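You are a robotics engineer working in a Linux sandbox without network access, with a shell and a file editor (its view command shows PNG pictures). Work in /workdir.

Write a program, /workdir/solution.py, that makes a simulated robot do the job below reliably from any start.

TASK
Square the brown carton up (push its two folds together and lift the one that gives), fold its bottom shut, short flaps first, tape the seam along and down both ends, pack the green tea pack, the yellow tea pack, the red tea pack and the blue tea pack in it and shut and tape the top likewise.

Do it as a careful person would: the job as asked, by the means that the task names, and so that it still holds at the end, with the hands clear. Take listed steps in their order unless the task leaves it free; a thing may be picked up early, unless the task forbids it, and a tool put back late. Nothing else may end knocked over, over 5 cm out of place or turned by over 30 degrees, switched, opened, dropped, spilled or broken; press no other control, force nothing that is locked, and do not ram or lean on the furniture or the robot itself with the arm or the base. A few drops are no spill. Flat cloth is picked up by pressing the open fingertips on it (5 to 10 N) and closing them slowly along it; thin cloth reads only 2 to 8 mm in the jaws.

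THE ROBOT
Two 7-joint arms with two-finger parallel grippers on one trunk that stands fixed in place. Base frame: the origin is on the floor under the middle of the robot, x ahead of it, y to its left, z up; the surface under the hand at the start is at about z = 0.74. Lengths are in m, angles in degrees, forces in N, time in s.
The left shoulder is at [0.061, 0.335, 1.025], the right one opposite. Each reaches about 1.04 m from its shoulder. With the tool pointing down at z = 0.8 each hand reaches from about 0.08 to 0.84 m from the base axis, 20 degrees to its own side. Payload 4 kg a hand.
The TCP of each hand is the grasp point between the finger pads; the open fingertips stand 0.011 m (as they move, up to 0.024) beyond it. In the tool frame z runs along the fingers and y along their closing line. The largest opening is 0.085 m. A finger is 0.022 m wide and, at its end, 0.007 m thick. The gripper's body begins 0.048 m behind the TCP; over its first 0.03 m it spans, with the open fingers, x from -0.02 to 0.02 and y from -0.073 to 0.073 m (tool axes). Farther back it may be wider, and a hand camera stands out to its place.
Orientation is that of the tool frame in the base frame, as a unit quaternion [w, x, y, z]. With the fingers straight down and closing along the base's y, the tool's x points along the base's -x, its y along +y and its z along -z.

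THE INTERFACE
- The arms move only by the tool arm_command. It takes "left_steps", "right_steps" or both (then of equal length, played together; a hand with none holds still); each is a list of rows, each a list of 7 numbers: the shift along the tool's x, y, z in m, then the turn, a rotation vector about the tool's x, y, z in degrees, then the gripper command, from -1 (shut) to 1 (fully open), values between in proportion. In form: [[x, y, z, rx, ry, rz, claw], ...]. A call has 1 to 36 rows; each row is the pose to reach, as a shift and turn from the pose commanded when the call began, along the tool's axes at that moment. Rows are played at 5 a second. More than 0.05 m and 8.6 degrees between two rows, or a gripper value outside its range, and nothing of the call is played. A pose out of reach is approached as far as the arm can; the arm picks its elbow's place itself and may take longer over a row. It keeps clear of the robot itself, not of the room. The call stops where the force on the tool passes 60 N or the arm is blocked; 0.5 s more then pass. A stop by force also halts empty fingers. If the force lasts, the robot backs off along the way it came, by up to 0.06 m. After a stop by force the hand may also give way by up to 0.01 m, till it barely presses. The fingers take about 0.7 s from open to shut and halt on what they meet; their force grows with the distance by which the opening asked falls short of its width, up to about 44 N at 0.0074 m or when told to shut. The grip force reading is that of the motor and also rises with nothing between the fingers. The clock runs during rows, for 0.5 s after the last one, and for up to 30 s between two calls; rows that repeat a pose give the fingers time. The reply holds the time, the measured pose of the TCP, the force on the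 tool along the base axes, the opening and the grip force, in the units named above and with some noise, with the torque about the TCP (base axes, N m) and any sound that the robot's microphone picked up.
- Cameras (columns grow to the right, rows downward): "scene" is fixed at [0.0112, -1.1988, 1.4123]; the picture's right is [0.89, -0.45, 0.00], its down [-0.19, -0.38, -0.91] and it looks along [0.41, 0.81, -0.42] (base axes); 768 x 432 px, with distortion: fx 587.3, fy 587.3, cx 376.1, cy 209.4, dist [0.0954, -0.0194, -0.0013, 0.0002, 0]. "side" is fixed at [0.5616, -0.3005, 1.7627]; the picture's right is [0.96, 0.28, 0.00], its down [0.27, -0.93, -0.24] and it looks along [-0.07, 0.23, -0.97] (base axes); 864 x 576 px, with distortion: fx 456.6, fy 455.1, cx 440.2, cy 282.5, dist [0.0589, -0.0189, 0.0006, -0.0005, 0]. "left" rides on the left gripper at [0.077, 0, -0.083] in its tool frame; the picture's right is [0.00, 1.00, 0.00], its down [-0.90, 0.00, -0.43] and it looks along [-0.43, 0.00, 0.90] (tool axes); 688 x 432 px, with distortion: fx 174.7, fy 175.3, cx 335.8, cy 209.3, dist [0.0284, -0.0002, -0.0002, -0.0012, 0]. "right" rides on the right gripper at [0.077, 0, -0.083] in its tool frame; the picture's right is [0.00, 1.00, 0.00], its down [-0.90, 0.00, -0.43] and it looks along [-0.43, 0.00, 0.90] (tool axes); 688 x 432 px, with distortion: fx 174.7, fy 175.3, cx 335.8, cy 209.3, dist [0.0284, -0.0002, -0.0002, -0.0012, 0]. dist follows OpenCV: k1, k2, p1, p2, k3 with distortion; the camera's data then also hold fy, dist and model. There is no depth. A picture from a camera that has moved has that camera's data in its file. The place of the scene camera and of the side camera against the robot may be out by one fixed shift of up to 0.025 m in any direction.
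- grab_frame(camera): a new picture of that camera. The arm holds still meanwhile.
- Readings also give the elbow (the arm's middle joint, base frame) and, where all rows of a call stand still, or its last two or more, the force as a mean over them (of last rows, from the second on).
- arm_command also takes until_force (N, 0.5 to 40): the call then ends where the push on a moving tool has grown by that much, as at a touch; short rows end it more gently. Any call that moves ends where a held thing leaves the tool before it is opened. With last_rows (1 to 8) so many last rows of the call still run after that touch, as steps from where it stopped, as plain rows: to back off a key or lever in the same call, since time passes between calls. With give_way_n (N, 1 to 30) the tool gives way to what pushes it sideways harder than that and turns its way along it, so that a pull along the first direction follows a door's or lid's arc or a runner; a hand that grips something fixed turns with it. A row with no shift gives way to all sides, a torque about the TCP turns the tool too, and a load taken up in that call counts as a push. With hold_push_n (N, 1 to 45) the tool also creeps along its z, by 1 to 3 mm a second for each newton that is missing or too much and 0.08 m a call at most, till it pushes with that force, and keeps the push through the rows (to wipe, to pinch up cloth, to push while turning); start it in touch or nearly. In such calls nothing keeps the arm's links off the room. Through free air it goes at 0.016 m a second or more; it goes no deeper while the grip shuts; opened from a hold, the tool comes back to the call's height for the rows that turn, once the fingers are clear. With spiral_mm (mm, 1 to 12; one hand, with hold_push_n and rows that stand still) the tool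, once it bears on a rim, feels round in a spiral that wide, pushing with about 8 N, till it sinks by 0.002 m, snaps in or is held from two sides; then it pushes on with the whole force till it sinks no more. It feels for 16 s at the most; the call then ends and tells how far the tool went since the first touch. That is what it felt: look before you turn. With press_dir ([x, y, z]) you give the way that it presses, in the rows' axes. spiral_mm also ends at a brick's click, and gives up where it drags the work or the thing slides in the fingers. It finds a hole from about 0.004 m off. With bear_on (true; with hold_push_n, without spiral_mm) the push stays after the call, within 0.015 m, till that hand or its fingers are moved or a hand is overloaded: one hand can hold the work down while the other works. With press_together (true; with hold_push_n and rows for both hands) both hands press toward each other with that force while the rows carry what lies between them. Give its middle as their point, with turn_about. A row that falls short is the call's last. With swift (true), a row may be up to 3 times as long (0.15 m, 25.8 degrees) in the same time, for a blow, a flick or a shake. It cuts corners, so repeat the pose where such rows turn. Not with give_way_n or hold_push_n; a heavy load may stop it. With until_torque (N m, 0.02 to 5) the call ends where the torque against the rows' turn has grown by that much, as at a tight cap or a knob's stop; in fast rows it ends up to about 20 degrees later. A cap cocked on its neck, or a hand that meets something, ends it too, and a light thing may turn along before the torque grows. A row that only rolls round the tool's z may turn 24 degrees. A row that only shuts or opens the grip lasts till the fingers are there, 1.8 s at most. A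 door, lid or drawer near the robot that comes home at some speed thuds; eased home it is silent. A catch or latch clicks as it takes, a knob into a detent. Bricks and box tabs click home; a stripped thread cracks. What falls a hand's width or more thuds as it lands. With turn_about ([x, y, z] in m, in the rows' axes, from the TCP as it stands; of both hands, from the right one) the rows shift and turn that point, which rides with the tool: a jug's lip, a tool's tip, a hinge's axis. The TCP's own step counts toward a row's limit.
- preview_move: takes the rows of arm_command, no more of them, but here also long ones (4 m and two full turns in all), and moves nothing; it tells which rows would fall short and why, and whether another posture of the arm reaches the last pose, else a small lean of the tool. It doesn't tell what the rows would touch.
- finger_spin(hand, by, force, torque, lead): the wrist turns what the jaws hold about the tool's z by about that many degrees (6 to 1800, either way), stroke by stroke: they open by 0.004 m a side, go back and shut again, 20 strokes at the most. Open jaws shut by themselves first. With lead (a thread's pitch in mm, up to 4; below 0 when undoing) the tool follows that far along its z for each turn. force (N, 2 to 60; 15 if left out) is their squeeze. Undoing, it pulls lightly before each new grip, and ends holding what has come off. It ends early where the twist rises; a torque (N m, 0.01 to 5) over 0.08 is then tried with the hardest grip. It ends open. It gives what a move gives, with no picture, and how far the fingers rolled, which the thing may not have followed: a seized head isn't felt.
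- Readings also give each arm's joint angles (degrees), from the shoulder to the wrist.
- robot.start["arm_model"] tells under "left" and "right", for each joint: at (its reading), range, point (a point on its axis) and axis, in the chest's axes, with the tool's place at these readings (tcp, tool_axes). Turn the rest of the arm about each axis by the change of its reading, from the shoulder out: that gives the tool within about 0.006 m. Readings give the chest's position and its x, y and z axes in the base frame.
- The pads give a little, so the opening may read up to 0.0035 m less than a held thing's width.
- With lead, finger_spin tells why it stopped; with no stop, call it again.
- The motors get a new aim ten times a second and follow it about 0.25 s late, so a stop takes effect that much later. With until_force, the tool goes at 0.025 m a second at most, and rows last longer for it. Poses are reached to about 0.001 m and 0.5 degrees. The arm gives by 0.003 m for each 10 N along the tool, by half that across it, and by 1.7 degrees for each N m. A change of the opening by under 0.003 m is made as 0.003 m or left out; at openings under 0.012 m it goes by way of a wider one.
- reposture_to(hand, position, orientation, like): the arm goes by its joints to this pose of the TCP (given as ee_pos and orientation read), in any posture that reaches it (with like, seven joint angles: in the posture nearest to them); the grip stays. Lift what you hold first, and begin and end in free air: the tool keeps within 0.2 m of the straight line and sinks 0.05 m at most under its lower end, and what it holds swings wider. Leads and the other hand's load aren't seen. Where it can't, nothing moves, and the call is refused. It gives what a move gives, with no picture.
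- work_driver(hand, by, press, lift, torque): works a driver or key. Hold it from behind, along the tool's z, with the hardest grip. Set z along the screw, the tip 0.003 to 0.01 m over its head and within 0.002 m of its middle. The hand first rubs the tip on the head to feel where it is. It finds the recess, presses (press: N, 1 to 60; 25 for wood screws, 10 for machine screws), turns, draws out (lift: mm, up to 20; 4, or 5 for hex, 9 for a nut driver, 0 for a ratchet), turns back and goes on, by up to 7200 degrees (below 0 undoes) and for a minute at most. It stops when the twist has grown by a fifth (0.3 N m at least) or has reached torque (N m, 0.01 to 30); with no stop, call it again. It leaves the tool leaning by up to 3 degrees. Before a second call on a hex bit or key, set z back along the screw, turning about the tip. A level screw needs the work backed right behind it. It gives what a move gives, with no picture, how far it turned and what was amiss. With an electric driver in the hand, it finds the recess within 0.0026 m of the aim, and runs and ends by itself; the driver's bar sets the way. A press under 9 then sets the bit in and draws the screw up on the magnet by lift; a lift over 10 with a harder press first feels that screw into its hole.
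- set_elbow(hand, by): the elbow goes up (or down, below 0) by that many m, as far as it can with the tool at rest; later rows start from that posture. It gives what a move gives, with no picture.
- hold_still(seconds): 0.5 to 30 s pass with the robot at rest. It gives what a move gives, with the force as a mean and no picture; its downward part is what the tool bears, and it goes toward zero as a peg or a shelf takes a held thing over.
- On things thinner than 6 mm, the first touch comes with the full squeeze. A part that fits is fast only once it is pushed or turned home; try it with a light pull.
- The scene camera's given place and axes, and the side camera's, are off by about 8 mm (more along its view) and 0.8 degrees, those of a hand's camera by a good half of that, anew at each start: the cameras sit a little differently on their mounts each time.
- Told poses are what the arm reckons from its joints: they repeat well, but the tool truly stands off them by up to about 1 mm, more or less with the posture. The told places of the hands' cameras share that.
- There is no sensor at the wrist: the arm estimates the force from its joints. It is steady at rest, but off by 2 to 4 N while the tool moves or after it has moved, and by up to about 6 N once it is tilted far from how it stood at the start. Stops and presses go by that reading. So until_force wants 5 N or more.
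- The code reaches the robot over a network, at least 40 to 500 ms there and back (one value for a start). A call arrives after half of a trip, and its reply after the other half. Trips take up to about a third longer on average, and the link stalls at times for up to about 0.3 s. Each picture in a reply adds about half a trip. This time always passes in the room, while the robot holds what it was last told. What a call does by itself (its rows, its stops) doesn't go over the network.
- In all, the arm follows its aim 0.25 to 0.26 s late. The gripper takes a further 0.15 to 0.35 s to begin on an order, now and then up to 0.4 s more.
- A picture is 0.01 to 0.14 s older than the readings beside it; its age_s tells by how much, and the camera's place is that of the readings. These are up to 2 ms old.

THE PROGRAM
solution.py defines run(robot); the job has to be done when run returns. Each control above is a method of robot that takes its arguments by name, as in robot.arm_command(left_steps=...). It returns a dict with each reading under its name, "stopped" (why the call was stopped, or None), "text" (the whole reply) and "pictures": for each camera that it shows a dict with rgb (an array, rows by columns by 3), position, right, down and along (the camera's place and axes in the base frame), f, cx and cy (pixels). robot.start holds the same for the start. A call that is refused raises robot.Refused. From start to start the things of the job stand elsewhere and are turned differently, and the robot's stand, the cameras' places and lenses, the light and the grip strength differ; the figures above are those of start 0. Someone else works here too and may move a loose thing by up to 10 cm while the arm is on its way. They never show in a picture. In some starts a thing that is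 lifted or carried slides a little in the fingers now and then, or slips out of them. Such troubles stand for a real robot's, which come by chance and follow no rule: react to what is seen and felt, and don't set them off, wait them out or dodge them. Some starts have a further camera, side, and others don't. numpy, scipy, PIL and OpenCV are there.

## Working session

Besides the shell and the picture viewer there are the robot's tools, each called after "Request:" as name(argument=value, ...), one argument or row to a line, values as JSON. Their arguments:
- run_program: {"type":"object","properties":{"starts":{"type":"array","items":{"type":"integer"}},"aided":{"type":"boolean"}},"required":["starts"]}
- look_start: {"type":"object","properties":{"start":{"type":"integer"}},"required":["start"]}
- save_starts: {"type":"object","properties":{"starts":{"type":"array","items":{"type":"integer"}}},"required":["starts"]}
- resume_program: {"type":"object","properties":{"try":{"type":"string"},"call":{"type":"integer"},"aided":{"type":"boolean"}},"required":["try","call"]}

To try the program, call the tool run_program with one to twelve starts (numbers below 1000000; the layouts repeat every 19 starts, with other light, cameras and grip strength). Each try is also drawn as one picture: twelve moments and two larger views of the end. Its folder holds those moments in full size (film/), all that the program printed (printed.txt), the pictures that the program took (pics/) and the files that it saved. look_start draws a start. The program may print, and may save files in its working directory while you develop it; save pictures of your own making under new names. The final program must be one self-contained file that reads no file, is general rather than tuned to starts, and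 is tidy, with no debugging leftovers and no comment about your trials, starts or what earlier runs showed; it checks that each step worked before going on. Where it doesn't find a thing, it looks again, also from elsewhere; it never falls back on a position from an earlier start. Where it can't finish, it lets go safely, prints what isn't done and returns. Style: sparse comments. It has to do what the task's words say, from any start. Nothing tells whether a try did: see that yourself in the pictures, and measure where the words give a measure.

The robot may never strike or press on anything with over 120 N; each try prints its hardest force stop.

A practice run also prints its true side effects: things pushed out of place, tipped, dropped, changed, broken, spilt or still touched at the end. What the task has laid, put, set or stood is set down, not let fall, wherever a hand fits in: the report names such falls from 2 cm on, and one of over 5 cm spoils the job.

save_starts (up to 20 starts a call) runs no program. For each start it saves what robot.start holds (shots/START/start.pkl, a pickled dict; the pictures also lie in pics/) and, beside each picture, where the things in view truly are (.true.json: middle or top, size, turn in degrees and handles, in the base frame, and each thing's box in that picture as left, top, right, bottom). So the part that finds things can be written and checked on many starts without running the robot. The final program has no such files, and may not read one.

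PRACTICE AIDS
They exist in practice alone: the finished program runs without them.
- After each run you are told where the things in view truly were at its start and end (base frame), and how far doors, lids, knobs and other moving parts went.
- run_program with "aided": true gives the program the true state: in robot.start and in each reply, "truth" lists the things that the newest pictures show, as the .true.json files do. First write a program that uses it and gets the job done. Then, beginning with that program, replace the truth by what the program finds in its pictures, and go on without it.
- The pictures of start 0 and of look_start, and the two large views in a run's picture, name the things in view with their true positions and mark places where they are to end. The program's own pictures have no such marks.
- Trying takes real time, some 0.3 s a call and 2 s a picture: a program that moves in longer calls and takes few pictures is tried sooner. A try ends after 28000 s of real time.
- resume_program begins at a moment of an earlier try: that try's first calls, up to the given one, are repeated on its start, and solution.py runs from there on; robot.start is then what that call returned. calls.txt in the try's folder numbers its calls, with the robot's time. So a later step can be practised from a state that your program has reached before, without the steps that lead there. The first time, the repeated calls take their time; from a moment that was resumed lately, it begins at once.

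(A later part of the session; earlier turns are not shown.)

```bash
cd /workdir && cat src/bench.py src/folder.py src/packer.py
```

```text
BOX_SEEN, PACK_SEEN, GUN_SEEN = 0.2, 0.16, 0.25
OUTLOOKS = ((0.47, 0.18, 0.35, 0, 0, 0), (0.45, 0.22, 0.3, 80, 0.1, 0.6), (0.48, 0.3, 0.35, 170, 0.45, 0),
            (0.44, 0.22, 0.3, 225, 0, 0), (0.48, 0.14, 0.3, 160, 0.4, 0.2))


class Bench:
    """What is known of the things on the table, and the looks and moves that all steps share."""

    def __init__(self, robot):
        self.arms = Arms(robot)
        self.eyes = Eyes(robot, self.arms)
        self.box = self.earlier = Box(0.48, -0.25, -90)
        self.gun = self.room = None
        self.packs = {}

    def things(self, *but):
        solids = {colour: pack_solids(colour, pack) for colour, pack in self.packs.items()}
        solids.update(carton=box_solids(self.box), gun=[] if self.gun is None else gun_solids(self.gun))
        return [solid for name, some in solids.items() if name not in but for solid in some]

    def look_around(self, outlooks=OUTLOOKS[:3], shift=0.0):
        views = []
        for x, y, z, spin, ahead, inward in outlooks:
            self.arms.begin({h: [pose((x, shift - 0.15 - s * y, max(TABLE + z, self.high() + 0.03)),
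                                      aim((ahead, s * inward, -1), turn(Z, -s * spin) @ -X))] for h, s in SIDES},
                            {L: OPEN, R: OPEN})
            views += self.eyes.look()
        return views

    def expect(self, **changes):
        """Notes what a step should have made of the carton; the next look tells whether it did."""
        self.earlier, self.box = self.box, self.box.but(**changes)

    def match_box(self, views, reach, spin):
        others = self.things("carton")
        box, score = sweep_box(views, self.box, (reach, reach), spin, others)
        variants = [self.earlier]
        if box.lying and not box.sealed:
            variants += [self.box.sheared(wall) for wall in (2, 12, 24, 38, 54, 70, 86)]
        elif not box.lying and not box.taped:
            variants += [self.box.but(flaps=flaps) for flaps in (UNFOLDED, (45, 45, 0, 0), FOLDED, SHUT)]
        box, _ = best_of([(box, 1.1 * score)] + [fit_box(views, b, 0.04, spin, others) for b in variants if b != self.box])
        box, score = fit_shape(views, box, others)
        if score > BOX_SEEN:
            self.box = self.earlier = box
        return score > BOX_SEEN

    def find_box(self):
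        if self.match_box(self.eyes.look(), 0.15, 15):
            return
        for shift in (0, -0.08):
            if self.match_box(self.look_around(shift=shift), 0.25, 60):
                raise Trouble("the carton was not where it had been left")
        raise Trouble("the carton is not to be seen")

    def high(self):
        """A height at which the hands pass over the carton."""
        return max(TABLE + 0.2, self.box.middle()[2, 3] + (0.14 if self.box.lying else 0.18))

    def framed(self, h, way):
        """The way with a pose over its start and one over its end."""
        return [self.arms.above(h, way[0], self.high()), *way, self.arms.above(h, way[-1], self.high())]

    def hover(self, ways, gaps=None):
        self.arms.begin({h: self.framed(h, w) for h, w in ways.items()}, gaps)

    def rise(self, *hands):
        self.arms.move({h: self.arms.above(h, self.arms.aim[h], self.high()) for h in hands or (L, R)}, slack=0.05)

    def approach(self, plan, gaps):
        """Hovers over the ways that `plan` gives for the carton, till a look finds it still there."""
        step = self.next_step()
        for _ in range(4):
            before = self.box
            self.hover(plan(), gaps)
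            self.find_box()
            if self.next_step() != step:
                raise Trouble("the carton is not as the last step should have left it")
            if off(before.middle(), self.box.middle()) < 0.035:
                return plan()
        raise Trouble("the carton does not stay in one place")

    def easiest(self, h, ways):
        """The number of the first way that the arm follows with ease, else of the best."""
        margins = []
        for way in ways:
            margins.append(self.arms.posture(h, self.framed(h, way))[0])
            if margins[-1] > 12:
                break
        return int(np.argmax(margins))

    def park(self, h):
        y = self.room.packs + 0.5 if h == L else self.box.y - 0.2
        self.arms.begin({h: [pose((0.4, y, TABLE + 0.33), aim(-Z, X))]})


def leaning(to, deg, camera=1):
    """Fingers down, the hand leaning toward `to`, with its camera on the upper side (1) or under (-1)."""
    return turn(np.cross(Z, to), deg) @ aim(-Z, -camera * unit(to))


def pushing(i, angle, height, rot, finger, half, along=0.0):
    """The tool pose whose fingertip, of half sizes `half`, holds flap i at that angle."""
    F = flap_frame(i, angle)
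    out = CARD / 2 + np.abs(F[:3, 0] @ rot[:, :2]) @ half
    return tool_at(carry(F, (out, along, height)), rot, finger)


class Folder(Bench):
    """The steps that shape the carton and move it."""

    def lay_out(self):
        """Slides the flat carton to where both hands have room at its folds."""
        def plan():
            A, B = (self.box.but(wall=2, **place).middle() for place in ({}, self.room.flat_place()))
            return {h: [blend(A, B, t) @ tool_at((0.12 * s, 0, 0.004), leaning(s * X, 15), (0, 0, 0.016))
                        for t in np.linspace(0, 1, 6)] for h, s in SIDES}
        ways = self.approach(plan, {L: 0.075, R: 0.075})
        self.arms.move({h: shifted(w[0], 0.015 * Z) for h, w in ways.items()})
        self.arms.move({h: [shifted(T, -0.006 * Z) for T in w] for h, w in ways.items()}, 0.05, 20)
        self.expect(**self.room.flat_place())
        self.rise()

    def open_up(self):
        """Pushes the folds together and lifts the right one, which gives."""
        def plan():
            C = self.front_wall()
            ways = {L: [], R: []}
            for a, over in ((2, -0.014), (2, 0.02), (5, 0.022), (8, 0.022), (12, 0.018), (18, 0.01), (30, 0.005), (40, 0.004)):
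                slide, bulge = 0.13 * (1 - cosd(a)), CARD * sind(a)
                spots = {L: (slide - LONG / 2 - bulge + over, 0, 0.0015),
                         R: (slide + LONG / 2 + WIDE * cosd(a) + 0.002 - over, 0, 0.002 + WIDE * (sind(a) - sind(2)))}
                for (h, s), lean in zip(SIDES, (7, -16)):
                    ways[h].append(C @ tool_at(spots[h], leaning(s * X, lean), (0.011, 0, tip(0.075))))
            return ways
        ways = self.approach(plan, {L: 0.075, R: 0.075})
        self.arms.move({h: w[0] for h, w in ways.items()})
        self.arms.move({h: w[1:] for h, w in ways.items()}, 0.05)
        along = self.box.middle()[:3, 0]
        self.arms.move({R: shifted(ways[R][-1], 0.045 * along - 0.028 * Z)}, 0.05)
        self.arms.move({L: shifted(ways[L][-1], -0.012 * along)})
        self.expect(x=self.box.x + 0.03 * along[0], y=self.box.y + 0.03 * along[1], wall=12)
        self.rise()

    def front_wall(self):
        """The middle of the wall on which the carton lies, on the table."""
        return level(self.box.x, self.box.y, TABLE, self.box.yaw) @ pose((-WIDE / 2 * cosd(self.box.wall), 0, 0))

    def square_up(self):
        """Pushes the raised fold on past the square, since the card springs back."""
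        def plan():
            C, first = self.front_wall(), self.box.wall
            ways = {L: [], R: []}
            for a, off in [(first - 2, 0.016)] + [(a, 0) for a in np.linspace(first, 97, 18)]:
                slide = travel() * np.interp(a, (max(first, 25), max(first + 1, 85)), (0, 1))
                x = slide - LONG / 2 - CARD * sind(a) + np.interp(a, (15, 50), (0.008, 0.004)) * (not off) - off
                lean = np.interp(a, (30, 90), (0, 50))
                x += min(0.022 * sind(lean) * cosd(a) / sind(a), 0.012)
                ways[L].append(C @ tool_at((x, 0, 0.003 + 0.022 * sind(lean)), leaning(-X, lean), (0.011, 0, tip(0.075))))
                ways[R].append(C @ on_top(slide + off, a, 0.002))
            return ways

        def travel():
            goal = self.box.but(**self.room.work_place()).middle()
            return np.clip((inv(self.front_wall()) @ goal)[0, 3] + 0.04, 0, 0.16)

        def on_top(slide, a, above):
            rot = turn(Y, np.interp(a, (95, 125), (20, -3))) @ aim(-Z, Y)
            spot = slide + LONG / 2 + WIDE * cosd(a) - 0.051, 0, 2 * CARD + WIDE * sind(a) + above
            return tool_at(spot, rot, (0, -0.025, tip(0.05)))
        ways = self.approach(plan, {L: 0.075, R: 0.05})
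        C = self.front_wall()
        self.arms.move({h: w[0] for h, w in ways.items()})
        self.arms.move({h: w[1:] for h, w in ways.items()}, 0.06)
        self.arms.move({R: C @ on_top(travel(), 97, -0.004)}, 0.05)
        self.arms.move({L: [shifted(ways[L][-1], C[:3, :3] @ d) for d in (vec(-0.02, 0, 0.02), vec(-0.09, 0, 0.2))]})
        self.arms.move({R: [C @ on_top(travel(), a, -0.004) for a in np.arange(100, 138, 2.5)]}, 0.05)
        self.arms.wait(8)
        self.arms.move({R: [C @ on_top(travel(), a, 0) for a in range(130, 84, -5)]}, 0.06)
        x, y, _ = carry(C, (travel(), 0, 0))
        self.expect(x=x, y=y, wall=90)
        self.rise()

    def squeeze(self, frames, half, holds):
        """Both hands' ways that press the walls at +-half along x and follow the frames."""
        ways = {}
        for h, s in SIDES:
            options = []
            for spot, tilt, lean, camera in holds[h]:
                rot = turn(X, lean) @ leaning(s * X, tilt, camera)
                steps = [(frames[0], 0.035), (frames[0], 0.012)] + [(F, -0.007) for F in frames] + [(frames[-1], 0.025)]
                options.append([F @ tool_at(spot + s * (half + CARD / 2 + out) * X, rot, (0.011 * camera, 0, tip(0.06)))
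                                for F, out in steps])
            ways[h] = options[self.easiest(h, options)]
        return ways

    def handle(self, plan, changes):
        ways = self.approach(plan, {L: 0.06, R: 0.06})
        self.arms.move({h: w[:2] for h, w in ways.items()})
        self.arms.move({h: w[2] for h, w in ways.items()}, 0.03)
        self.expect(**changes)
        self.arms.move({h: w[3:-1] for h, w in ways.items()}, 0.08, 30)
        self.arms.move({h: w[-1] for h, w in ways.items()}, 0.04)
        self.rise()

    def roll(self):
        """Rolls the carton a quarter turn away from the robot."""
        changes = dict(self.room.work_place(), lying=not self.box.lying)
        if self.box.taped:
            changes.update(sealed=True, taped=False, flaps=UNFOLDED)

        def plan():
            A, B = self.box.middle(), self.box.but(**changes).middle()
            out, under = B[2, 3] - TABLE, A[2, 3] - TABLE
            frames = [A]
            for a in range(0, 91, 6):
                F = blend(A, B, a / 90) @ pose(rot=turn(X, -a))
                F[2, 3] = TABLE + under * cosd(a) + out * sind(a) + 0.01
                frames.append(F)
            frames.append(shifted(frames[-1], -0.009 * Z))
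            spot = vec(0, -0.01, 0.02) if self.box.lying else vec(0, -0.02, 0.01)
            holds = [(spot, 58, 50, 1), (spot, 66, 50, 1), (spot, 58, 35, 1)]
            return self.squeeze(frames, HALF[0], {L: holds, R: holds})
        self.handle(plan, changes)

    def swivel(self, place):
        """Turns the carton on the table by its long walls."""
        def plan():
            A, B = (b.middle() @ level(0, 0, 0, 90) for b in (self.box, self.box.but(**place)))
            lift = 0.005 * (not self.box.sealed) * Z
            frames = [A] + [shifted(blend(A, B, t), lift) for t in np.linspace(0, 1, 12)] + [B]
            return self.squeeze(frames, HALF[1], {L: [(0.015 * Z, 28, -22, 1)], R: [(0.015 * Z, 15, 5, -1)]})
        self.handle(plan, place)

    def turn_lengthwise(self):
        self.swivel(self.room.tape_place())

    def turn_crosswise(self):
        self.swivel(self.room.work_place())

    def fold(self):
        """Folds the short flaps, then the long ones over them."""
        arms = self.arms
        low, upright = leaning(-X, 65), aim(-Z, Y)

        def left(a):
            height = 0.036 / sind(max(a, 43))
            return self.box.middle() @ pushing(0, a, height, low, (0, 0, tip(0)), (0.011, 0.007), -0.02)

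        def right(a):
            return self.box.middle() @ pushing(1, a, 0.056, upright, (0, 0.046, tip(OPEN)), (0.011, 0.0035), 0.02)

        def pinch(a, back=0.0):
            turned = flap_frame(2, a) @ inv(flap_frame(2, 0))
            return self.box.middle() @ turned @ tool_at((-0.083, -HALF[1], HINGE[1] + 0.052), low, (0, 0, back))

        def far(a):
            height = np.interp(a, (20, 90), (0.056, 0.036))
            return self.box.middle() @ pushing(3, a, height, upright, (0, 0, tip(OPEN)), (0.011, 0))

        self.approach(lambda: {L: [left(-25), left(90), pinch(0, 0.06), pinch(0), pinch(66)],
                               R: [right(-25), right(90), far(-20), far(88)]}, {L: 0, R: OPEN})
        begun = self.box.flaps[2] * (self.box.flaps[2] > 6)
        if max(self.box.flaps[2:]) < 20:
            arms.move({L: left(-25), R: right(-25)})
            angles = [(a, min(a, 45)) for a in range(-15, 86, 10)] + [(90, a) for a in range(52, 93, 10)]
            arms.move({L: [left(a) for a, _ in angles], R: [right(a) for _, a in angles]}, 0.05)
            arms.move({L: left(90) @ pose((0.005, 0, -0.06))})
        arms.opening[L] = 0.035
        arms.move({L: [pinch(begun, 0.065), pinch(begun)]}, 0.1)
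        arms.grip({L: 0})
        if not 0.0015 < arms.gap(L) < 0.006:
            raise Trouble("the fingers missed the long flap")
        arms.move({L: [pinch(a) for a in (3, 6, 9, 12, *range(18, 67, 6)) if a > min(begun, 60)]})
        over = self.box.middle()[2, 3] + HINGE[1] + FLAP + 0.025
        arms.move({R: [raised(right(90), over), raised(far(-20), over), far(-20)]})
        arms.move({R: [far(a) for a in range(-12, 89, 10)]}, 0.05)
        arms.move({L: [pinch(a) for a in (59, 52, 45, 38)]})
        arms.grip({L: 0.028})
        arms.move({L: pinch(38, 0.06)}, 0.08)
        arms.move({R: [far(a) for a in (70, 55, 40, 25)]}, 0.08)
        self.expect(flaps=FOLDED)
        self.rise()


SLOTS = dict(zip(COLOURS, ((-1, 1), (1, 1), (-1, -1), (1, -1))))
PINCH = PACK[2] / 2 - 0.006


def pack_grip(yaw, lean=0):
    return level(0, 0, PINCH, yaw) @ pose(rot=leaning(-Y, lean))


def width(grip):
    return float(np.abs(grip[:3, 1]) @ PACK)


class Packer(Bench):
    """The steps with the tea packs. Grips are tool poses in the frame of the pack as it stands upright."""

    def packed(self, colour):
        if colour not in self.packs or not self.box.sealed:
            return False
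        return self.packs[colour].floor > TABLE

    def pack_frame(self, colour):
        """Of a pack that lies, with its z along its length."""
        pack = self.packs[colour]
        rot = {PACK[2]: np.eye(3), PACK[1]: turn(X, 90), PACK[0]: turn(X, 90) @ turn(Z, 90)}[pack.size[2]]
        return pack.middle() @ pose(rot=rot)

    def free(self, T, colour, gap=OPEN):
        return clearance(hand_balls(T, gap), self.things(colour) + self.room.back())

    def seek_pack(self, colour):
        for shift in (0, 0.08):
            pack, score = sweep_pack(self.look_around(shift=shift), colour, RESTS, self.things(colour))
            if score > PACK_SEEN:
                self.packs[colour] = pack
                return
        raise Trouble(f"the {colour} tea pack is not to be seen")

    def find_pack(self, h, colour):
        views, others, before = self.eyes.look(h), self.things(colour), self.packs.pop(colour)
        pack, score = fit_pack(views, colour, before, 0.015, 15, others)
        if score < 2 * PACK_SEEN:
            pack, score = best_of([(pack, score), sweep_pack(views, colour, (before.size,), others)])
        if score < PACK_SEEN:
            raise Trouble(f"the {colour} tea pack is not where it was")
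        self.packs[colour] = dataclasses.replace(pack, yaw=before.yaw + wrap(pack.yaw - before.yaw, 180))

    def pick(self, h, colour, options):
        """Takes the pack by the easiest of some pairs of grip and goal, and returns that pair."""
        arms, before = self.arms, self.pack_frame(colour)
        ends = [(before @ grip, goal @ grip) for grip, goal in options]
        ways = [[A, arms.above(h, A, TABLE + 0.28), raised(B, TABLE + 0.28), B] for A, B in ends]
        best = self.easiest(h, ways)
        grip, goal = options[best]
        self.hover({h: ways[best]}, {h: min(OPEN, width(grip) + 0.018)})
        arms.move({h: ways[best][0] @ pose(-0.06 * Z)})
        self.find_pack(h, colour)
        if apart(before, self.pack_frame(colour))[0] > 0.015 or off(before, self.pack_frame(colour)) > 0.04:
            raise Trouble(f"the {colour} tea pack has been moved")
        T = self.pack_frame(colour) @ grip
        arms.move({h: [T @ pose(-0.03 * Z), T]}, 0.1)
        arms.grip({h: width(grip) - 0.0035})
        if not self.holds(h):
            raise Trouble(f"the fingers missed the {colour} tea pack")
        del self.packs[colour]
        return grip, goal

    def holds(self, h):
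        return self.arms.gap(h) > self.arms.opening[h] + 0.0012

    def measure_pack(self, h, colour, grip, views):
        """How the pack sits in the fingers."""
        if not self.holds(h):
            raise Trouble(f"the {colour} tea pack slipped out of the fingers")
        tool = self.arms.at(h)
        for reach in ((0.005, 0, 0.008, 0, 6, 0), (0.025, 0, 0.025, 0, 35, 0)):
            M, score = search(views, [(block(*PACK, colour), tool @ inv(grip))], tool, reach)
            if score > 1.5 * PACK_SEEN:
                return grip @ inv(M @ tool) @ tool
        return grip

    def set_down(self, h, T):
        arms = self.arms
        arms.move({h: [raised(T, arms.aim[h][2, 3]), shifted(T, 0.014 * Z)]}, 0.12)
        arms.move({h: shifted(T, -0.003 * Z)}, 0.015, until_force=6)
        arms.grip({h: arms.opening[h] + 0.016})
        arms.move({h: T @ pose(-0.045 * Z)}, 0.08)

    def free_spot(self, colour):
        """A place that both hands reach, with room around it."""
        shoulder, others = self.room.shoulder, self.things(colour) + self.room.back()

        def merit(p):
            room = min(clearance(np.array([(*p, TABLE + 0.05, 0)]), others), p[0] - self.room.edge(p[1]) + 0.02)
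            return min(room, 0.085) - max(0, math.dist(p, shoulder[:2]) - 0.64) - 0.02 * math.dist(p, (0.42, self.box.y))
        return max(itertools.product(np.arange(0.32, 0.6, 0.015), np.arange(-0.18, self.room.packs + 0.1, 0.015)), key=merit)

    def bring(self, h, colour):
        """Stands the pack upright in a free spot."""
        F, spot = self.pack_frame(colour), self.free_spot(colour)
        stands = [Pack(*spot, yaw).middle() for yaw in (0, 180, 45, -135, -45, 135, 90, -90)]
        stands = [G for G in stands if max(self.free(G @ pack_grip(a), colour) for a in (0, 180)) > 0.004] or stands
        if F[2, 2] > 0.5:
            options = [(pack_grip(yaw, lean), G) for lean in (0, 30) for G in stands for yaw in (0, 180, 90, -90)]
        else:
            ends = [(s, unit(F[2, :3] + s * Z)) for s in (1, -1)]
            options = [(pose(0.022 * up, aim(-up, camera * Z)), G @ pose(rot=np.diag((1, s, s))))
                       for G in stands for s, up in ends for camera in (1, -1)]
        room = [min(0.003, self.free(F @ grip, colour, width(grip) + 0.015), self.free(G @ grip, colour)) for grip, G in options]
        self.park(L if h == R else R)
        grip, goal = self.pick(h, colour, [o for o, r in zip(options, room) if r >= max(room) - 0.002])
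        over = raised(goal @ grip, TABLE + 0.2)
        self.arms.move({h: self.arms.above(h, self.arms.aim[h], TABLE + (0.2 if F[1, 3] > self.box.y + 0.15 else 0.28))})
        self.arms.begin({h: [raised(over, self.arms.aim[h][2, 3]), goal @ grip]})
        self.set_down(h, goal @ self.measure_pack(h, colour, grip, self.eyes.look(h)))
        self.packs[colour] = Pack(*spot, bearing(goal[:, 0]))
        self.rise(h)

    def slot(self, colour):
        """Where the pack is let go, tilted so that the hand clears the end flap."""
        end, row = SLOTS[colour]
        spot = 0.0425 * end, 0.031 * row, PACK[2] / 2 + 0.005 + 2 * CARD - LID
        return self.box.middle() @ pose(spot, turn(Y, -9 * end) @ turn(Z, 90 + 90 * row))

    def stow(self):
        arms = self.arms
        colour = next(c for c in COLOURS if not self.packed(c))
        if colour not in self.packs:
            return self.seek_pack(colour)
        F = self.pack_frame(colour)
        yaws = [yaw for yaw in (0, 180) if F[2, 2] > 0.5 and self.free(F @ pack_grip(yaw), colour) > -0.002]
        if math.dist(F[:2, 3], self.room.shoulder[:2]) > 0.68:
            return self.bring(L, colour)
        if not yaws:
            return self.bring(R, colour)
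        self.park(L)
        self.pick(R, colour, [(pack_grip(yaw), self.slot(colour) @ level(0, 0, 0, yaw)) for yaw in yaws])
        arms.move({R: arms.above(R, arms.aim[R], TABLE + 0.28)})
        grip = pack_grip(0)
        arms.begin({R: [raised(self.slot(colour) @ grip, TABLE + 0.28), self.slot(colour) @ grip]})
        views = self.eyes.look(R)
        grip = self.measure_pack(R, colour, grip, views)
        if off(grip, pack_grip(0)) > 0.025 or not self.match_box(views, 0.15, 15):
            self.packs[colour] = Pack(*self.free_spot(colour), bearing(self.slot(colour)[:, 0]))
            self.set_down(R, self.packs[colour].middle() @ grip)
            raise Trouble(f"the {colour} tea pack could not go in as it was held")
        self.set_down(R, self.slot(colour) @ grip)
        self.rise(R)
        x, y, _ = self.slot(colour)[:3, 3]
        inside = Pack(x, y, self.box.yaw, floor=TABLE + 2 * CARD)
        inside, score = fit_pack(self.eyes.look(R), colour, inside, 0.025, 25, self.things(colour))
        if score < PACK_SEEN:
            raise Trouble(f"the {colour} tea pack is not in its place in the carton")
        self.packs[colour] = inside
```

```bash
cd /workdir && cat dev/wrap.py; cat lib.py; cat lg sm py; ls runs | tail -20; ./lg 44_start16 | tail -90
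```

```text
# ---------------- development wrapper ----------------
import pickle, base64, builtins, traceback, time, sys
_log = open('log.txt', 'w', buffering=1)
def log(*a, **k):
    builtins.print(*a, **k, file=_log)
np.set_printoptions(precision=4, suppress=True, linewidth=170)

def true_box(truth, guess):
    t = {x["name"]: x for x in truth}
    walls = [x["now"] if "back" not in k else 180 - x["now"] for k, x in t.items() if k.endswith("wall")]
    if not walls:
        return None
    th = walls[0]
    u, n = vec(cosd(th), sind(th), 0), vec(sind(th), -cosd(th), 0)
    mid = {"front": -0.07 * u - Y * CARD / 2, "back": 0.07 * u + Y * CARD / 2, "left": -0.1 * X - n * CARD / 2, "right": 0.1 * X + n * CARD / 2}
    A, B, ang = [], [], {}
    for k, x in t.items():
        w = k.split()
        if k == "brown carton":
            A.append(mid["front"]); B.append(x["centre"])
        elif k.endswith("wall"):
            A.append(mid[w[2]]); B.append(x["centre"])
        elif k.endswith("flap"):
            A.append(mid[w[2]] + Z * HINGE[w[2] not in (L, R)] * (-1 if w[3] == "top" else 1)); B.append(x["pivot"]); ang[w[2], w[3]] = x["now"]
    A, B = np.array(A), np.array(B)
    if len(A) < 4:
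        return None
    rot = Rot.align_vectors(B - B.mean(0), A - A.mean(0))[0].as_matrix()
    T = pose(B.mean(0) - rot @ A.mean(0), rot)
    names = [(s, "top") for s in ("left", "right", "back", "front")] if guess.sealed else [(s, "bottom") for s in ("left", "right", "front", "back")]
    b = guess.but(x=T[0, 3], y=T[1, 3], yaw=guess.yaw + wrap(bearing(T[:3, 0]) - guess.yaw), wall=180 - th if guess.sealed else th, flaps=tuple(ang.get(k, f) for k, f in zip(names, guess.flaps)))
    b.off = apart(b.frame(), T @ pose(rot=turn(X, 180 * guess.sealed)))
    b.other = [v for k, v in ang.items() if k not in names]
    return b

def say_box(b):
    if b is None:
        return "-"
    s = "%.3f %.3f y%.1f w%.1f f[%s]" % (b.x, b.y, b.yaw, b.wall, " ".join("%.0f" % f for f in b.flaps))
    if hasattr(b, "off"):
        if b.off[0] > 0.002 or b.off[1] > 1.5:
            s += " off %.0fmm %.0fd" % (1000 * b.off[0], b.off[1])
        if any(abs(v - 90 * b.sealed) > 4 for v in b.other):
            s += " other %s" % np.round(b.other)
    return s

class Spy:
    def __init__(self, robot, calls):
        self.robot, self.calls, self.start, self.Refused = robot, calls, dict(robot.start), robot.Refused
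        self.truth, self.job, self.shots = [], None, []
    def __getattr__(self, name):
        def call(**k):
            try:
                r = getattr(self.robot, name)(**k)
            except self.Refused as e:
                log("REFUSED", name, str(e)[:200], np.round(k.get("like", 0)), [np.degrees(self.job.arms.joints(h)).round() for h in (L, R)])
                raise
            self.calls += 1
            if self.calls > DEV.get("stop", 9999):
                raise SystemError("stop")
            arms = self.job.arms
            f, where = sys._getframe(1), ""
            while f and not where:
                if f.f_locals.get("self") is self.job and f.f_code.co_name not in ("hover", "rise", "move", "stroke"):
                    where = "%s:%d" % (f.f_code.co_name, f.f_lineno - f.f_code.co_firstlineno)
                f = f.f_back
            if name == "grab_frame":
                self.truth = self.truth + (r.get("truth") or [])
                p = dict(r["pictures"][k["camera"]], truth=r.get("truth"), cam=k["camera"], step=self.step,
                         joints={h: arms.joints(h) for h in (L, R)}, hands={h: arms.at(h) for h in (L, R)}, gaps={h: arms.gap(h) for h in (L, R)},
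                         guess=self.job.box and dataclasses.asdict(self.job.box), gun=self.job.gun, mount=self.job.eyes.mount.get(k["camera"]))
                pickle.dump(p, open("v%03d.pkl" % self.calls, "wb"))
                return r
            self.truth = []
            if name == "hold_still" and k["seconds"] < 1 and "heard" not in r["text"]:
                return r
            s = "%d [%.0f] %s" % (self.calls, r["clock"], where + ("" if name == "arm_command" else " " + name))
            for h in (L, R):
                if h + "_steps" in k or k.get("hand") == h or name == "hold_still":
                    e = ""
                    if h + "_steps" in k:
                        e = 1000 * (np.array(r[h + "_ee_pos"]) - carry(arms.aim[h], k[h + "_steps"][-1][:3]))
                        e = "e%d,%d,%d " % tuple(e.round()) if np.abs(e).max() > 1.5 else ""
                    s += " %s:%sF%d,%d,%d g%.1f" % (h[0].upper(), e, *np.round(r[h + "_wrist_force"]), 1000 * r[h + "_finger_gap"])
                    m = arms.chain[h].margin(np.radians(r[h + "_joint angles"]))
                    s += " m%d" % m if m < 6 else ""
                    s += " %s->%s" % (np.degrees(arms.joints(h)).astype(int), np.array(r[h + "_joint angles"]).astype(int)) if name == "reposture_to" else ""
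            if r.get("truth") and self.job.box:
                s += " | " + say_box(true_box(r["truth"], self.job.box))
            for l in r["text"].split("\n"):
                if not l.startswith(("left_", "right_", "chest", "clock", "stops so")) and "allow a turn" not in l and l.strip():
                    s += " >" + l[:130]
            log(s)
            return r
        return call

def true_gun(truth):
    for t in truth:
        if t["name"].endswith("tape gun"):
            return level(*t["centre"][:2], 0.769, t["yaw"]) @ pose((0.141, -0.05, 0))

def true_packs(truth):
    return list({tuple(t["centre"]): Pack(*t["centre"][:2], t["yaw"]) for t in truth if t["name"].endswith("tea pack")}.values())

class Aided(Job):
    def attempt(self, step):
        spy = self.arms.robot
        pickle.dump(freeze(self), open("state%03d.pkl" % spy.calls, "wb"))
        spy.step = "%d %s" % (spy.steps, step.__name__)
        if spy.steps > DEV.get("last", 999) or DEV.get("until") and eval(DEV["until"], dict(job=self, box=self.box, step=step.__name__)):
            raise SystemError("last")
        spy.steps += 1
        log("==", spy.step, "call", spy.calls, "cpu %.0f" % time.process_time())
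        def noted():
            try:
                step()
            except Trouble as t:
                log("!!", step.__name__, t)
                spy.troubles += 1
                if spy.troubles > DEV.get("troubles", 99):
                    raise SystemError("troubles")
                raise
        noted.__name__ = step.__name__
        Job.attempt(self, noted)
        if step == self.survey and self.room:
            log("~ room %.3f %.2f packs %.3f" % (self.room.front, self.room.slope, self.room.packs), "gun", self.gun is not None and (self.gun @ GUN_MIDDLE)[:2, 3].round(3), self.gun is not None and round(bearing(self.gun[:, 0])),
                *["%s %.2f,%.2f" % (c[0], p.x, p.y) for c, p in self.packs.items()])
    def measure_gun(self):
        r = Job.measure_gun(self)
        log("~ held gun", r, "%.2f" % LAST[0], (1000 * (self.gun_grip - GUN_GRIP)[:3, 3]).round(1), np.degrees(rotvec((self.gun_grip @ inv(GUN_GRIP))[:3, :3])).round(1))
        return r
    def measure_pack(self, h, colour, grip, views):
        r = Job.measure_pack(self, h, colour, grip, views)
        log("~ held pack", colour, "%.2f" % LAST[0], (1000 * (r - grip)[:3, 3]).round(1), np.degrees(rotvec((r @ inv(grip))[:3, :3])).round(1))
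        return r
    def find_gun(self):
        Job.find_gun(self)
        t = true_gun(SPY[0].truth)
        log("~ gun %.2f" % LAST[0], "" if t is None else "err %.1fmm %.1f" % tuple(np.multiply(apart(t @ GUN_MIDDLE, self.gun @ GUN_MIDDLE), (1000, 1))))
    def find_pack(self, h, colour):
        Job.find_pack(self, h, colour)
        p = self.packs[colour]
        t = min(true_packs(SPY[0].truth), key=lambda q: math.hypot(q.x - p.x, q.y - p.y), default=None)
        log("~ pack", colour, "%.2f" % LAST[0], "" if t is None else "err %.1fmm %.1f" % (1000 * math.hypot(t.x - p.x, t.y - p.y), wrap(p.yaw - t.yaw, 180)))
    def stow(self):
        Job.stow(self)
        log("~ stowed %.2f" % LAST[0])

LAST, SPY = [0], [None]
def spied(name, after):
    plain = globals()[name]
    def f(*a, **k):
        r = plain(*a, **k)
        after(r, *a)
        return r
    globals()[name] = f
def note_box(r, views, *a):
    b, t = r[0], true_box(SPY[0].truth, r[0])
    E = None if t is None else inv(t.middle()) @ b.middle()
    log("~ box %.2f" % r[1], say_box(b), "LS"[b.sealed] if b.lying else "", "" if t is None else "err %.1f %.1f y%.1f w%.1f" % (*1000 * E[:2, 3], bearing(E[:, 0]), b.wall - t.wall))
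spied("search", lambda r, *a: LAST.__setitem__(0, r[1]))
spied("fit_shape", note_box)
spied("tape_shown", lambda r, *a: log("~ tape", "".join(".#"[x] for x in r)))
spied("sweep_pack", lambda r, v, c, *a: log("~ sweep", c, "%.2f" % r[1]))
spied("sweep_gun", lambda r, *a: log("~ sweep gun %.2f" % r[1]))

def plain(v):
    if dataclasses.is_dataclass(v) or isinstance(v, Room):
        return {"class": type(v).__name__, "vars": plain(vars(v))}
    return {k: plain(x) for k, x in v.items()} if isinstance(v, dict) else v
def alive(v):
    if isinstance(v, dict) and "class" in v:
        o = object.__new__(globals()[v["class"]]); vars(o).update(alive(v["vars"]))
        return o
    return {k: alive(x) for k, x in v.items()} if isinstance(v, dict) else v
def freeze(job):
    spy = job.arms.robot
    return dict(d=plain({k: v for k, v in vars(job).items() if k not in ("arms", "eyes")}), aim=job.arms.aim, opening=job.arms.opening,
                mount=job.eyes.mount, model=spy.start["arm_model"], calls=spy.calls, steps=spy.steps)

def run(robot):
    state = pickle.loads(base64.b64decode(DEV["state"])) if DEV.get("state") else None
    spy = SPY[0] = Spy(robot, state["calls"] if state else 0)
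    spy.steps, spy.troubles, spy.step = state["steps"] if state else 0, 0, "99 probe"
    if state:
        spy.start["arm_model"] = state["model"]
    job = spy.job = Aided(spy)
    if state:
        vars(job).update(alive(state["d"]))
        job.eyes.mount, job.arms.aim, job.arms.opening = state["mount"], state["aim"], state["opening"]
        if max(off(job.arms.at(h), T) for h, T in state["aim"].items()) > 0.02:
            return log("DIVERGED")
    try:
        if DEV.get("probe"):
            job.tries = 0
            probe(job)
        else:
            job.work()
            job.let_go()
        log("END", job.undone())
    except SystemError as e:
        log("STOP", e)
    except Exception:
        log("CRASH", traceback.format_exc()[-700:])
import glob, os, pickle, json
for _f in ['base','kin','arms','box','cam','shapes','fit','eyes','room','see','bench','folder','taper','packer','job']:
    if os.path.exists(f'/workdir/src/{_f}.py'): exec(compile(open(f'/workdir/src/{_f}.py').read(),f'/workdir/src/{_f}.py','exec'))
np.set_printoptions(precision=4, suppress=True, linewidth=170)
from PIL import Image, ImageDraw
def load(f): return pickle.load(open(f,'rb'))
def plane(v,F,x0,x1,y0,y1,res):
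    xs=np.arange(x0,x1,res); ys=np.arange(y1,y0,-res)
    g=np.stack([*np.meshgrid(xs,ys),np.zeros((len(ys),len(xs)))],-1)
    return v.sample(carry(F,g))
def grid(im,x0,x1,y0,y1,res,step=0.01):
    im=im.copy()
    for x in np.arange(np.ceil(x0/step),x1/step):
        for y in np.arange(np.ceil(y0/step),y1/step):
            big=(x%5==0 and y%5==0)
            cv2.circle(im,(int(round((x*step-x0)/res)),int(round((y1-y*step)/res))),2 if big else 1,(0,255,255) if big else (255,255,255),-1)
            if big: cv2.putText(im,f'{x*step*1000:.0f},{y*step*1000:.0f}',(int((x*step-x0)/res)+3,int((y1-y*step)/res)-3),0,0.35,(0,255,255))
    return im
def save(im,f='/workdir/tmp/a.png'): Image.fromarray(np.clip(im,0,255).astype(np.uint8)).save(f)
_d=load('/workdir/shots/0/start.pkl')
CH={h:Chain(_d['arm_model'][h],pose(_d['chest position'])) for h in (L,R)}
Q0={h:np.radians(_d[h+'_joint angles']) for h in (L,R)}
def sind(a): return math.sin(math.radians(a))
def cosd(a): return math.cos(math.radians(a))
def tool_at(point, rot, local): return pose(np.array(point) - rot @ np.array(local), rot)
def bestq(h,path):
    best=(-1,None)
    for q in CH[h].postures(path[0],Q0[h]):
        if CH[h].margin(q)<=best[0]: continue
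        e,w,m=CH[h].follow(path,q)
        if w<1e-3 and m>best[0]: best=(m,q)
    return best
def leaning(to, deg, cam=1):
    to = unit(to)
    return turn(np.cross(Z, to), deg) @ aim(-Z, -cam * to)
def gun_at(p, way, lean):
    side = np.cross(-Z, -way)
    return pose(p, turn(np.cross(Z, way), lean) @ np.column_stack([-Z, -way, side]))
HAND0=np.array([(0,s*.045,0,.012) for s in (1,-1)]+[(0,s*.053,-.045,.021) for s in (1,-1)]+[(0,s*.035,-.07,.022) for s in (1,-1)]+[(.06,s*.028,-.16,.025) for s in (1,-1)]+[(0,0,-.075,.03),(0,0,-.11,.042),(0,0,-.15,.042),(0,0,-.19,.04),(0,0,-.23,.04),(0,0,-.27,.045),(0,0,-.31,.055),(.083,0,-.097,.022),(-.045,0,-.115,.027)])
GUN=np.array([(-.275,.031,0,.028),(-.23,.031,0,.025),(-.185,.031,0,.025),(-.1,.057,0,.058),(-.04,.01,0,.03),(0,0,0,.027)])
def put(T,S): return np.column_stack([carry(T,S[:,:3]),S[:,3]])
def balls(h,q):
    T,p,a=CH[h].forward(q)
    t=np.linspace(0,1,6)[1:-1,None]
    arm=np.vstack([np.c_[p[1]+(p[3]-p[1])*t,[.05]*4],np.c_[p[3]+(p[5]-p[3])*t,[.045]*4],[[*p[1],.07],[*p[3],.07],[*p[0],.05]]])
    return np.vstack([put(T,HAND0),arm])
def gapof(A,B):
    return (np.linalg.norm(A[:,None,:3]-B[None,:,:3],axis=2)-A[:,None,3]-B[None,:,3]).min()
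def track(h,path,q):
    out=[]
    for T in path:
        q,m=CH[h].solve(T,q,8)
        if m>1e-3: return None
        out.append(q)
    return out
def stretch(h,T):
    return np.linalg.norm(T[:3,3]-0.31*T[:3,2]-CH[h].points[1])
def ends(f,res=0.0005):
    v=view(f); p=v.p; B=Box(**p['guess']).frame(); s=1 if carry(inv(B),v.T[:3,3])[0]>0 else -1
    F=B@pose((s*0.1035,0,0),np.column_stack([s*Y,Z,s*X]))
    return plane(v,F,-.085,.085,-.06,.07,res)

_w=open('/workdir/dev/wrap.py').read()
exec(_w[_w.index('def true_box'):_w.index('class Spy')]); exec(_w[_w.index('def true_gun'):_w.index('class Aided')])
def view(f,n=None):
    if n is not None: f=glob.glob(f'/workdir/runs/0*{f}*/v{n:03d}.pkl')[0]
    p=load(f); v=View(p,p['cam'],np.vstack([CH[h].balls(p['joints'][h],p['gaps'][h],p['hands'][h]) for h in (L,R)]))
    m=os.path.dirname(f)+'/mount.pkl'
    v.T=v.T@(load(m)[p['cam']] if os.path.exists(m) else p['mount']); v.p=p; v.name=f[-20:-4]
    return v
def overlay(v,solids,size=(440,330),others=(),im=None):
    pts=np.vstack([carry(T,s.points) for s,T in solids]); e=np.vstack([s.ways for s,T in solids]).any(1)
    px=v.pixels(pts[seen(v,solids,others)&e])
    if not len(px): return cv2.resize(v.rgb,size)
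    lo,hi=px.min(0)-10,px.max(0)+10; k=min(np.array(size)/(hi-lo)); o=np.array(size)/2-k*(lo+hi)/2
    out=cv2.warpAffine(np.uint8(255*(v.rgb/255)**.75) if im is None else im,np.array([[k,0,o[0]],[0,k,o[1]]]),size,flags=cv2.INTER_CUBIC)
    for q in px*k+o: cv2.circle(out,tuple(np.round(q).astype(int)),1,(0,255,255),-1)
    cv2.putText(out,v.name,(2,10),0,.35,(255,255,0))
    return out
def sheet(ims,cols):
    ims=list(ims); ims+=[ims[0]*0]*(-len(ims)%cols)
    save(np.vstack([np.hstack(ims[i:i+cols]) for i in range(0,len(ims),cols)]))
def views(d,step=None):
    fs=sorted(glob.glob(f'/workdir/runs/0*{d}/v*.pkl'))
    return [view(f) for f in fs if step is None or load(f)['step'].split()[0] in str(step).split(',')]
#!/bin/bash
# ./lg [run] [from-pattern] [to-pattern]
cd /workdir; if [ -n "$1" ] && [ "$1" != . ]; then d=$(ls -d runs/0*$1* | head -1); else d=$(ls -d runs/* | sort -V | tail -1); fi; ln -sfn /workdir/$d last; echo $d
sed -n "/${2:-.}/,/${3:-zzzz}/p" $d/log.txt | cut -c1-${W:-190}
#!/usr/bin/env python3
"""./sm [run]: summary of a batch"""
import sys,glob,re,os
os.chdir('/workdir')
n='%03d'%int(sys.argv[1]) if sys.argv[1:] else sorted(glob.glob('runs/*'))[-1][5:8]
for d in sorted(glob.glob(f'runs/{n}_*')):
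    t=open(d+'/log.txt').read(); ls=t.split('\n')
    print(d,' '.join(l.split()[2].replace('turn_','')[:4] for l in ls if l.startswith('==')),'| repost',t.count('reposture_to'),'cpu',(re.findall(r'cpu (\d+)',t) or [0])[-1])
    f=lambda p:[float(x) for x in re.findall(p,t)] or [0]
    print('   min score box %.2f pack %.2f gun %.2f heldgun %.2f heldpack %.2f stowed %.2f sweep %.2f'%tuple(min(f(p)) for p in (r'~ box (\S+)',r'~ pack \w+ (\S+)',r'~ gun (\S+)',r'held gun True (\S+)',r'held pack \w+ (\S+)',r'stowed (\S+)',r'sweep \w+ (\S+)')),*re.findall(r'~ tape (\S+)',t))
    call=''
    for i,l in enumerate(ls):
        if l[:1].isdigit(): call=l.split()[0]
        m=re.search(r'err (-?[\d.]+)(?:mm)? (-?[\d.]+)',l); h=re.search(r'held.*?\[(.*?)\] \[(.*?)\]',l)
        if l.startswith(('!!','END','STOP','REFUSED','DIVERGED','~ room')) or re.search('thud|passed its limit|blocked|out of reach',l) or m and max(abs(float(x)) for x in m.groups())>3 or h and max(abs(float(x)) for x in ' '.join(h.groups()).split())>4:
            print('  ',call,re.sub(r'\| [^>]*','',l)[:170])
        if l.startswith('CRASH'): print('\n'.join(ls[i:]))
#!/bin/bash
cd /workdir; PYTHONPATH=$PYTHONPATH:/workdir exec python3 "$@"
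027_start16
028_start16
029_start16
030_start16
031_start16
032_start16
033_start16
034_start18
035_start18
036_start18
037_start18
038_start18
039_start18
040_start18
041_start18
042_start18
043_start14
043_start18
043_start9
044_start16
81 [169] approach:5 reposture_to L:F0,-1,0 g27.9 [-25  68 -89  89   3  52  33]->[  24   25  -69   94 -123  -59   71] | 0.423 -0.279 y-98.0 w89.3 f[86 87 35 46]
82 [172] approach:5 L:F1,0,1 g60.0 R:F0,0,0 g60.0 | 0.423 -0.280 y-97.9 w89.3 f[86 87 35 46]
~ box 0.41 0.423 -0.281 y-98.3 w90.0 f[86 86 36 45]  err 1.3 0.5 y-0.4 w0.7
86 [177] handle:2 L:F0,1,0 g60.0 R:F0,0,0 g60.0 | 0.423 -0.280 y-97.9 w89.3 f[86 87 35 46]
87 [178] handle:3 L:e-9,-1,1 F-9,3,2 g60.4 R:e5,-2,1 F10,-2,0 g60.0 | 0.422 -0.281 y-98.0 w89.5 f[86 86 35 44]
88 [182] handle:5 L:e-3,5,0 F-4,10,1 g60.8 R:e4,-6,1 F6,-12,0 g60.4 | 0.392 -0.200 y-151.6 w89.8 f[86 86 35 41]
89 [183] handle:6 L:F1,-3,-2 g60.0 R:F0,0,1 g60.0 | 0.391 -0.199 y-152.3 w89.8 f[86 86 35 41]
90 [185] handle:7 L:F1,0,-1 g60.0 R:F0,0,0 g60.0 | 0.391 -0.199 y-152.3 w89.8 f[86 86 35 41]
== 7 tape call 90 cpu 26
91 [187] approach:5 L:F1,0,-1 g60.0 | 0.391 -0.199 y-152.3 w89.8 f[86 86 35 41]
92 [196] approach:5 reposture_to L:F0,1,0 g60.0 [  -8   50 -103   93 -133  -62  143]->[ 57  43 -38  43  39  93  71] | 0.391 -0.199 y-152.3 w89.8 f[86 86 35 41]
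93 [197] approach:5 L:F1,1,2 g74.9 | 0.391 -0.199 y-152.3 w89.8 f[86 86 35 41]
~ box 0.37 0.392 -0.198 y-152.2 w89.0 f[86 86 36 39]  err -0.7 -0.2 y0.1 w-0.8
97 [201] tape:15 L:F0,1,0 g74.9 | 0.391 -0.199 y-152.3 w89.8 f[86 86 35 41]
98 [204] tape:16 L:e2,-2,14 F1,1,19 g79.6 | 0.392 -0.201 y-152.3 w89.9 f[90 90 90 90]
99 [207] take_gun:6 R:F0,-1,0 g60.0 | 0.392 -0.201 y-152.2 w89.9 f[90 90 90 90]
100 [212] take_gun:6 reposture_to R:F1,1,0 g60.0 [-33  15 -34  85  -6  84 -60]->[-118   50 -120  108   40   69    3] | 0.392 -0.201 y-152.3 w89.9 f[90 90 90 90]
101 [213] take_gun:6 R:F0,0,1 g60.0 | 0.392 -0.201 y-152.3 w89.9 f[90 90 90 90]
102 [215] take_gun:7 R:F0,-1,1 g60.0 | 0.392 -0.201 y-152.3 w89.9 f[90 90 90 90]
~ gun 0.49 err 1.2mm 0.1
105 [219] take_gun:12 R:F1,-2,0 g60.0 | 0.392 -0.200 y-152.4 w89.9 f[90 90 90 90]
106 [220] take_gun:13 R:F1,-2,0 g22.0 | 0.392 -0.200 y-152.3 w89.9 f[90 90 90 90]
107 [225] tape:20 R:F2,-1,-2 g22.0 | 0.392 -0.200 y-152.4 w89.9 f[90 90 90 90]
~ held gun True 0.40 [-3.1  2.2  2.1] [-0.  -6.6  0.8]
110 [230] tape:22 R:F-1,1,-2 g22.0 | 0.392 -0.200 y-152.3 w89.9 f[90 90 90 90]
~ held gun True 0.51 [-1.9  1.5 -2. ] [-0.  -8.3  1.1]
113 [233] tape:24 R:e3,2,2 F4,3,-3 g24.3 | 0.391 -0.201 y-152.3 w89.9 f[90 90 90 90] >heard: rip
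114 [235] tape:24 R:e2,1,2 F3,2,-3 g24.9 | 0.391 -0.201 y-152.4 w89.9 f[90 90 90 90] >heard: rip
115 [236] tape:24 R:F-2,-1,-2 g22.0 | 0.392 -0.200 y-152.3 w89.9 f[90 90 90 90]
116 [238] tape:24 R:F-1,1,-2 g22.0 | 0.392 -0.200 y-152.3 w89.9 f[90 90 90 90]
117 [239] tape:24 R:F-1,1,-2 g22.0 | 0.392 -0.200 y-152.3 w89.9 f[90 90 90 90]
~ held gun True 0.50 [-4.3  2.3 -2.8] [-0.1 -8.1  0.2]
120 [242] tape:26 R:e0,2,6 F0,2,9 g22.0 | 0.392 -0.200 y-152.4 w89.9 f[90 90 90 90] >heard: rip
121 [243] tape:26 R:e0,1,5 F0,2,7 g22.0 | 0.392 -0.200 y-152.4 w89.9 f[90 90 90 90] >heard: rip
122 [245] tape:26 R:e0,0,5 F0,2,10 g22.0 | 0.392 -0.200 y-152.3 w89.9 f[90 90 90 90] >heard: rip
123 [246] tape:27 L:e0,-1,-16 F-1,1,0 g76.0 | 0.391 -0.200 y-152.2 w89.9 f[90 90 90 90] >heard: rip >stopped in row 3 (left hand): the held thing left the tool; the commanded pose is now the
124 [247] tape:27 L:F1,1,-1 g76.0 R:e0,0,5 F0,2,11 g22.4 | 0.391 -0.200 y-152.2 w89.9 f[90 90 90 90]
125 [252] tape:28 L:F-1,-1,0 g76.0 | 0.392 -0.200 y-152.4 w89.9 f[90 90 90 90]
126 [255] tape:29 R:e2,-1,4 F1,0,8 g22.0 | 0.392 -0.200 y-152.4 w89.9 f[90 90 90 90] >heard: rip, rip, rip
127 [258] tape:29 R:e2,-1,3 F2,0,6 g23.6 | 0.392 -0.200 y-152.4 w89.9 f[90 90 90 90] >heard: rip
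128 [259] tape:29 R:e2,-2,3 F1,1,9 g23.6 | 0.392 -0.200 y-152.4 w89.9 f[90 90 90 90] >heard: rip
129 [260] tape:29 R:F0,-1,-2 g22.0 | 0.392 -0.200 y-152.4 w89.9 f[90 90 90 90]
130 [262] tape:30 L:F1,-2,0 g76.0 | 0.392 -0.200 y-152.4 w89.9 f[90 90 90 90]
131 [264] tape:31 L:e2,-3,13 F0,1,19 g77.1 | 0.393 -0.202 y-152.3 w89.9 f[90 90 90 90]
~ held gun True 0.48 [-1.7  1.4 -3.2] [-0.  -7.3  1. ]
134 [266] tape:33 R:F1,2,-2 g22.0 | 0.393 -0.202 y-152.3 w89.9 f[90 90 90 90]
135 [268] tape:33 R:F0,1,-3 g22.0 | 0.393 -0.202 y-152.3 w89.9 f[90 90 90 90]
136 [269] tape:33 R:e-2,-1,-1 F-5,-1,-1 g27.2 | 0.394 -0.202 y-152.2 w89.9 f[90 90 90 90] >heard: rip
137 [271] tape:33 R:e-2,-1,0 F-6,-2,1 g26.4 | 0.398 -0.200 y-151.9 w89.9 f[90 90 90 90] >heard: rip, snap
138 [278] tape:34 R:F-1,0,-3 g22.0 | 0.398 -0.200 y-151.9 w89.9 f[90 90 90 90]
139 [279] tape:40 L:e0,0,-45 F2,0,0 g73.9 | 0.396 -0.198 y-151.7 w89.9 f[90 90 90 90] >stopped in row 3 (left hand): the held thing left the tool; the commanded pose is now the measured one
140 [280] tape:40 L:F0,-1,-1 g73.9 R:F0,0,-2 g22.0 | 0.396 -0.198 y-151.7 w89.9 f[90 90 90 90]
~ held gun True 0.51 [-1.3  1.8 -2.6] [-0.  -6.7  1.1]
143 [285] lay_gun:8 R:F0,-1,-4 g22.0 | 0.396 -0.198 y-151.7 w89.9 f[90 90 90 90]
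~ held gun True 0.51 [-2.6  2.  -3.7] [ -0.1 -11.9   0.6]
146 [288] lay_gun:13 R:F2,-2,-4 g22.0 | 0.396 -0.198 y-151.7 w89.9 f[90 90 90 90]
147 [289] lay_gun:14 R:e0,0,3 F0,-2,-2 g22.0 | 0.396 -0.198 y-151.7 w89.9 f[90 90 90 90] >stopped in row 1 (right hand): the force on the tool changed by as much as was asked; the commanded 
148 [290] lay_gun:15 R:F0,-2,-1 g60.0 | 0.396 -0.198 y-151.7 w89.9 f[90 90 90 90]
149 [292] lay_gun:16 R:F1,-1,1 g59.7 m5 | 0.396 -0.198 y-151.7 w89.9 f[90 90 90 90]
150 [294] tape:42 R:e4,3,1 F1,0,0 g60.0 | 0.396 -0.198 y-151.7 w89.9 f[90 90 90 90]
151 [299] inspect:2 L:F0,1,0 g85.1 R:e3,2,0 F0,0,1 g85.1 | 0.396 -0.198 y-151.7 w89.9 f[90 90 90 90]
155 [301] inspect:5 L:F1,-1,0 g85.1 R:e3,1,1 F0,0,0 g85.1 | 0.396 -0.198 y-151.7 w89.9 f[90 90 90 90]
~ box 0.35 0.397 -0.198 y-152.1 w90.0 f[90 90 90 90]  
~ tape ##########.#####
!! tape the tape did not stick all along
156 [303] let_go:4 L:F1,0,1 g85.1 R:e3,1,0 F0,0,0 g85.1 | 0.396 -0.198 y-151.7 w89.9 f[90 90 90 90]
157 [304] let_go:5 L:F1,0,1 g85.1 R:e3,1,0 F0,0,0 g85.1 | 0.396 -0.198 y-151.7 w89.9 f[90 90 90 90]
158 [305] let_go:7 L:F1,0,0 g85.1 R:e3,1,0 F0,0,0 g85.1 | 0.396 -0.198 y-151.7 w89.9 f[90 90 90 90]
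== 8 tape call 158 cpu 32
159 [310] approach:5 L:e32,13,2 F43,2,4 g75.2 | 0.396 -0.198 y-151.7 w89.9 f[90 90 90 90]
~ box 0.40 0.397 -0.198 y-152.0 w90.0 f[90 90 90 90]  err -1.0 0.7 y-0.3 w0.1
163 [314] tape:15 L:e26,5,32 F0,-1,-1 g75.2 | 0.396 -0.198 y-151.7 w89.9 f[90 90 90 90] >stopped in row 2 (left hand): the arm was blocked (hand on the other arm); the commanded pose is now 
!! tape stopped in row 2 (left hand): the arm was blocked (hand on the other arm); the commanded pose is now the measured one
164 [316] let_go:4 L:e2,1,0 F0,1,0 g85.1 R:F0,0,0 g85.1 | 0.396 -0.198 y-151.7 w89.9 f[90 90 90 90]
165 [317] let_go:5 L:F5,-8,-2 g85.1 R:e0,3,-1 F-3,7,-2 g84.7 | 0.396 -0.198 y-151.7 w89.9 f[90 90 90 90]
166 [318] let_go:7 L:e2,-1,-2 F8,-14,0 g85.1 R:e-1,5,-1 F-7,13,-1 g84.4 | 0.396 -0.198 y-151.7 w89.9 f[90 90 90 90]
== 9 tape call 166 cpu 33
167 [319] approach:5 L:e21,5,22 F32,-6,25 g74.9 | 0.396 -0.198 y-151.7 w89.9 f[90 90 90 90]
~ box 0.40 0.397 -0.198 y-152.0 w90.0 f[90 90 90 90]  err -1.0 0.7 y-0.3 w0.1
171 [323] tape:15 L:e19,1,52 F-2,0,-1 g74.9 | 0.396 -0.198 y-151.7 w89.9 f[90 90 90 90] >left hand out of reach, approached as far as the arm can: row 2 (row 2: the arm would meet the other 
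!! tape stopped in row 2 (left hand): the arm was blocked (hand on the other arm); the commanded pose is now the measured one
172 [324] let_go:4 L:e3,1,0 F1,0,0 g85.1 R:F-1,-2,0 g85.1 | 0.396 -0.198 y-151.7 w89.9 f[90 90 90 90]
173 [325] let_go:5 L:e3,1,-1 F1,0,0 g85.1 R:F-1,-2,0 g85.1 | 0.396 -0.198 y-151.7 w89.9 f[90 90 90 90]
174 [326] let_go:7 L:e3,1,-1 F1,0,0 g84.7 R:F0,-1,1 g85.1 | 0.396 -0.198 y-151.7 w89.9 f[90 90 90 90]
== 10 tape call 174 cpu 35
175 [328] approach:5 L:e17,7,5 F19,6,5 g74.9 | 0.396 -0.198 y-151.7 w89.9 f[90 90 90 90]
~ box 0.40 0.398 -0.198 y-152.1 w90.0 f[90 90 90 90]  err -1.2 0.7 y-0.4 w0.1
179 [331] tape:15 L:e14,1,36 F12,11,36 g74.9 | 0.396 -0.198 y-151.7 w89.9 f[90 90 90 90] >left hand out of reach, approached as far as the arm can: row 2 (row 2: the arm would meet the other
!! tape a pose was out of reach
STOP troubles
```

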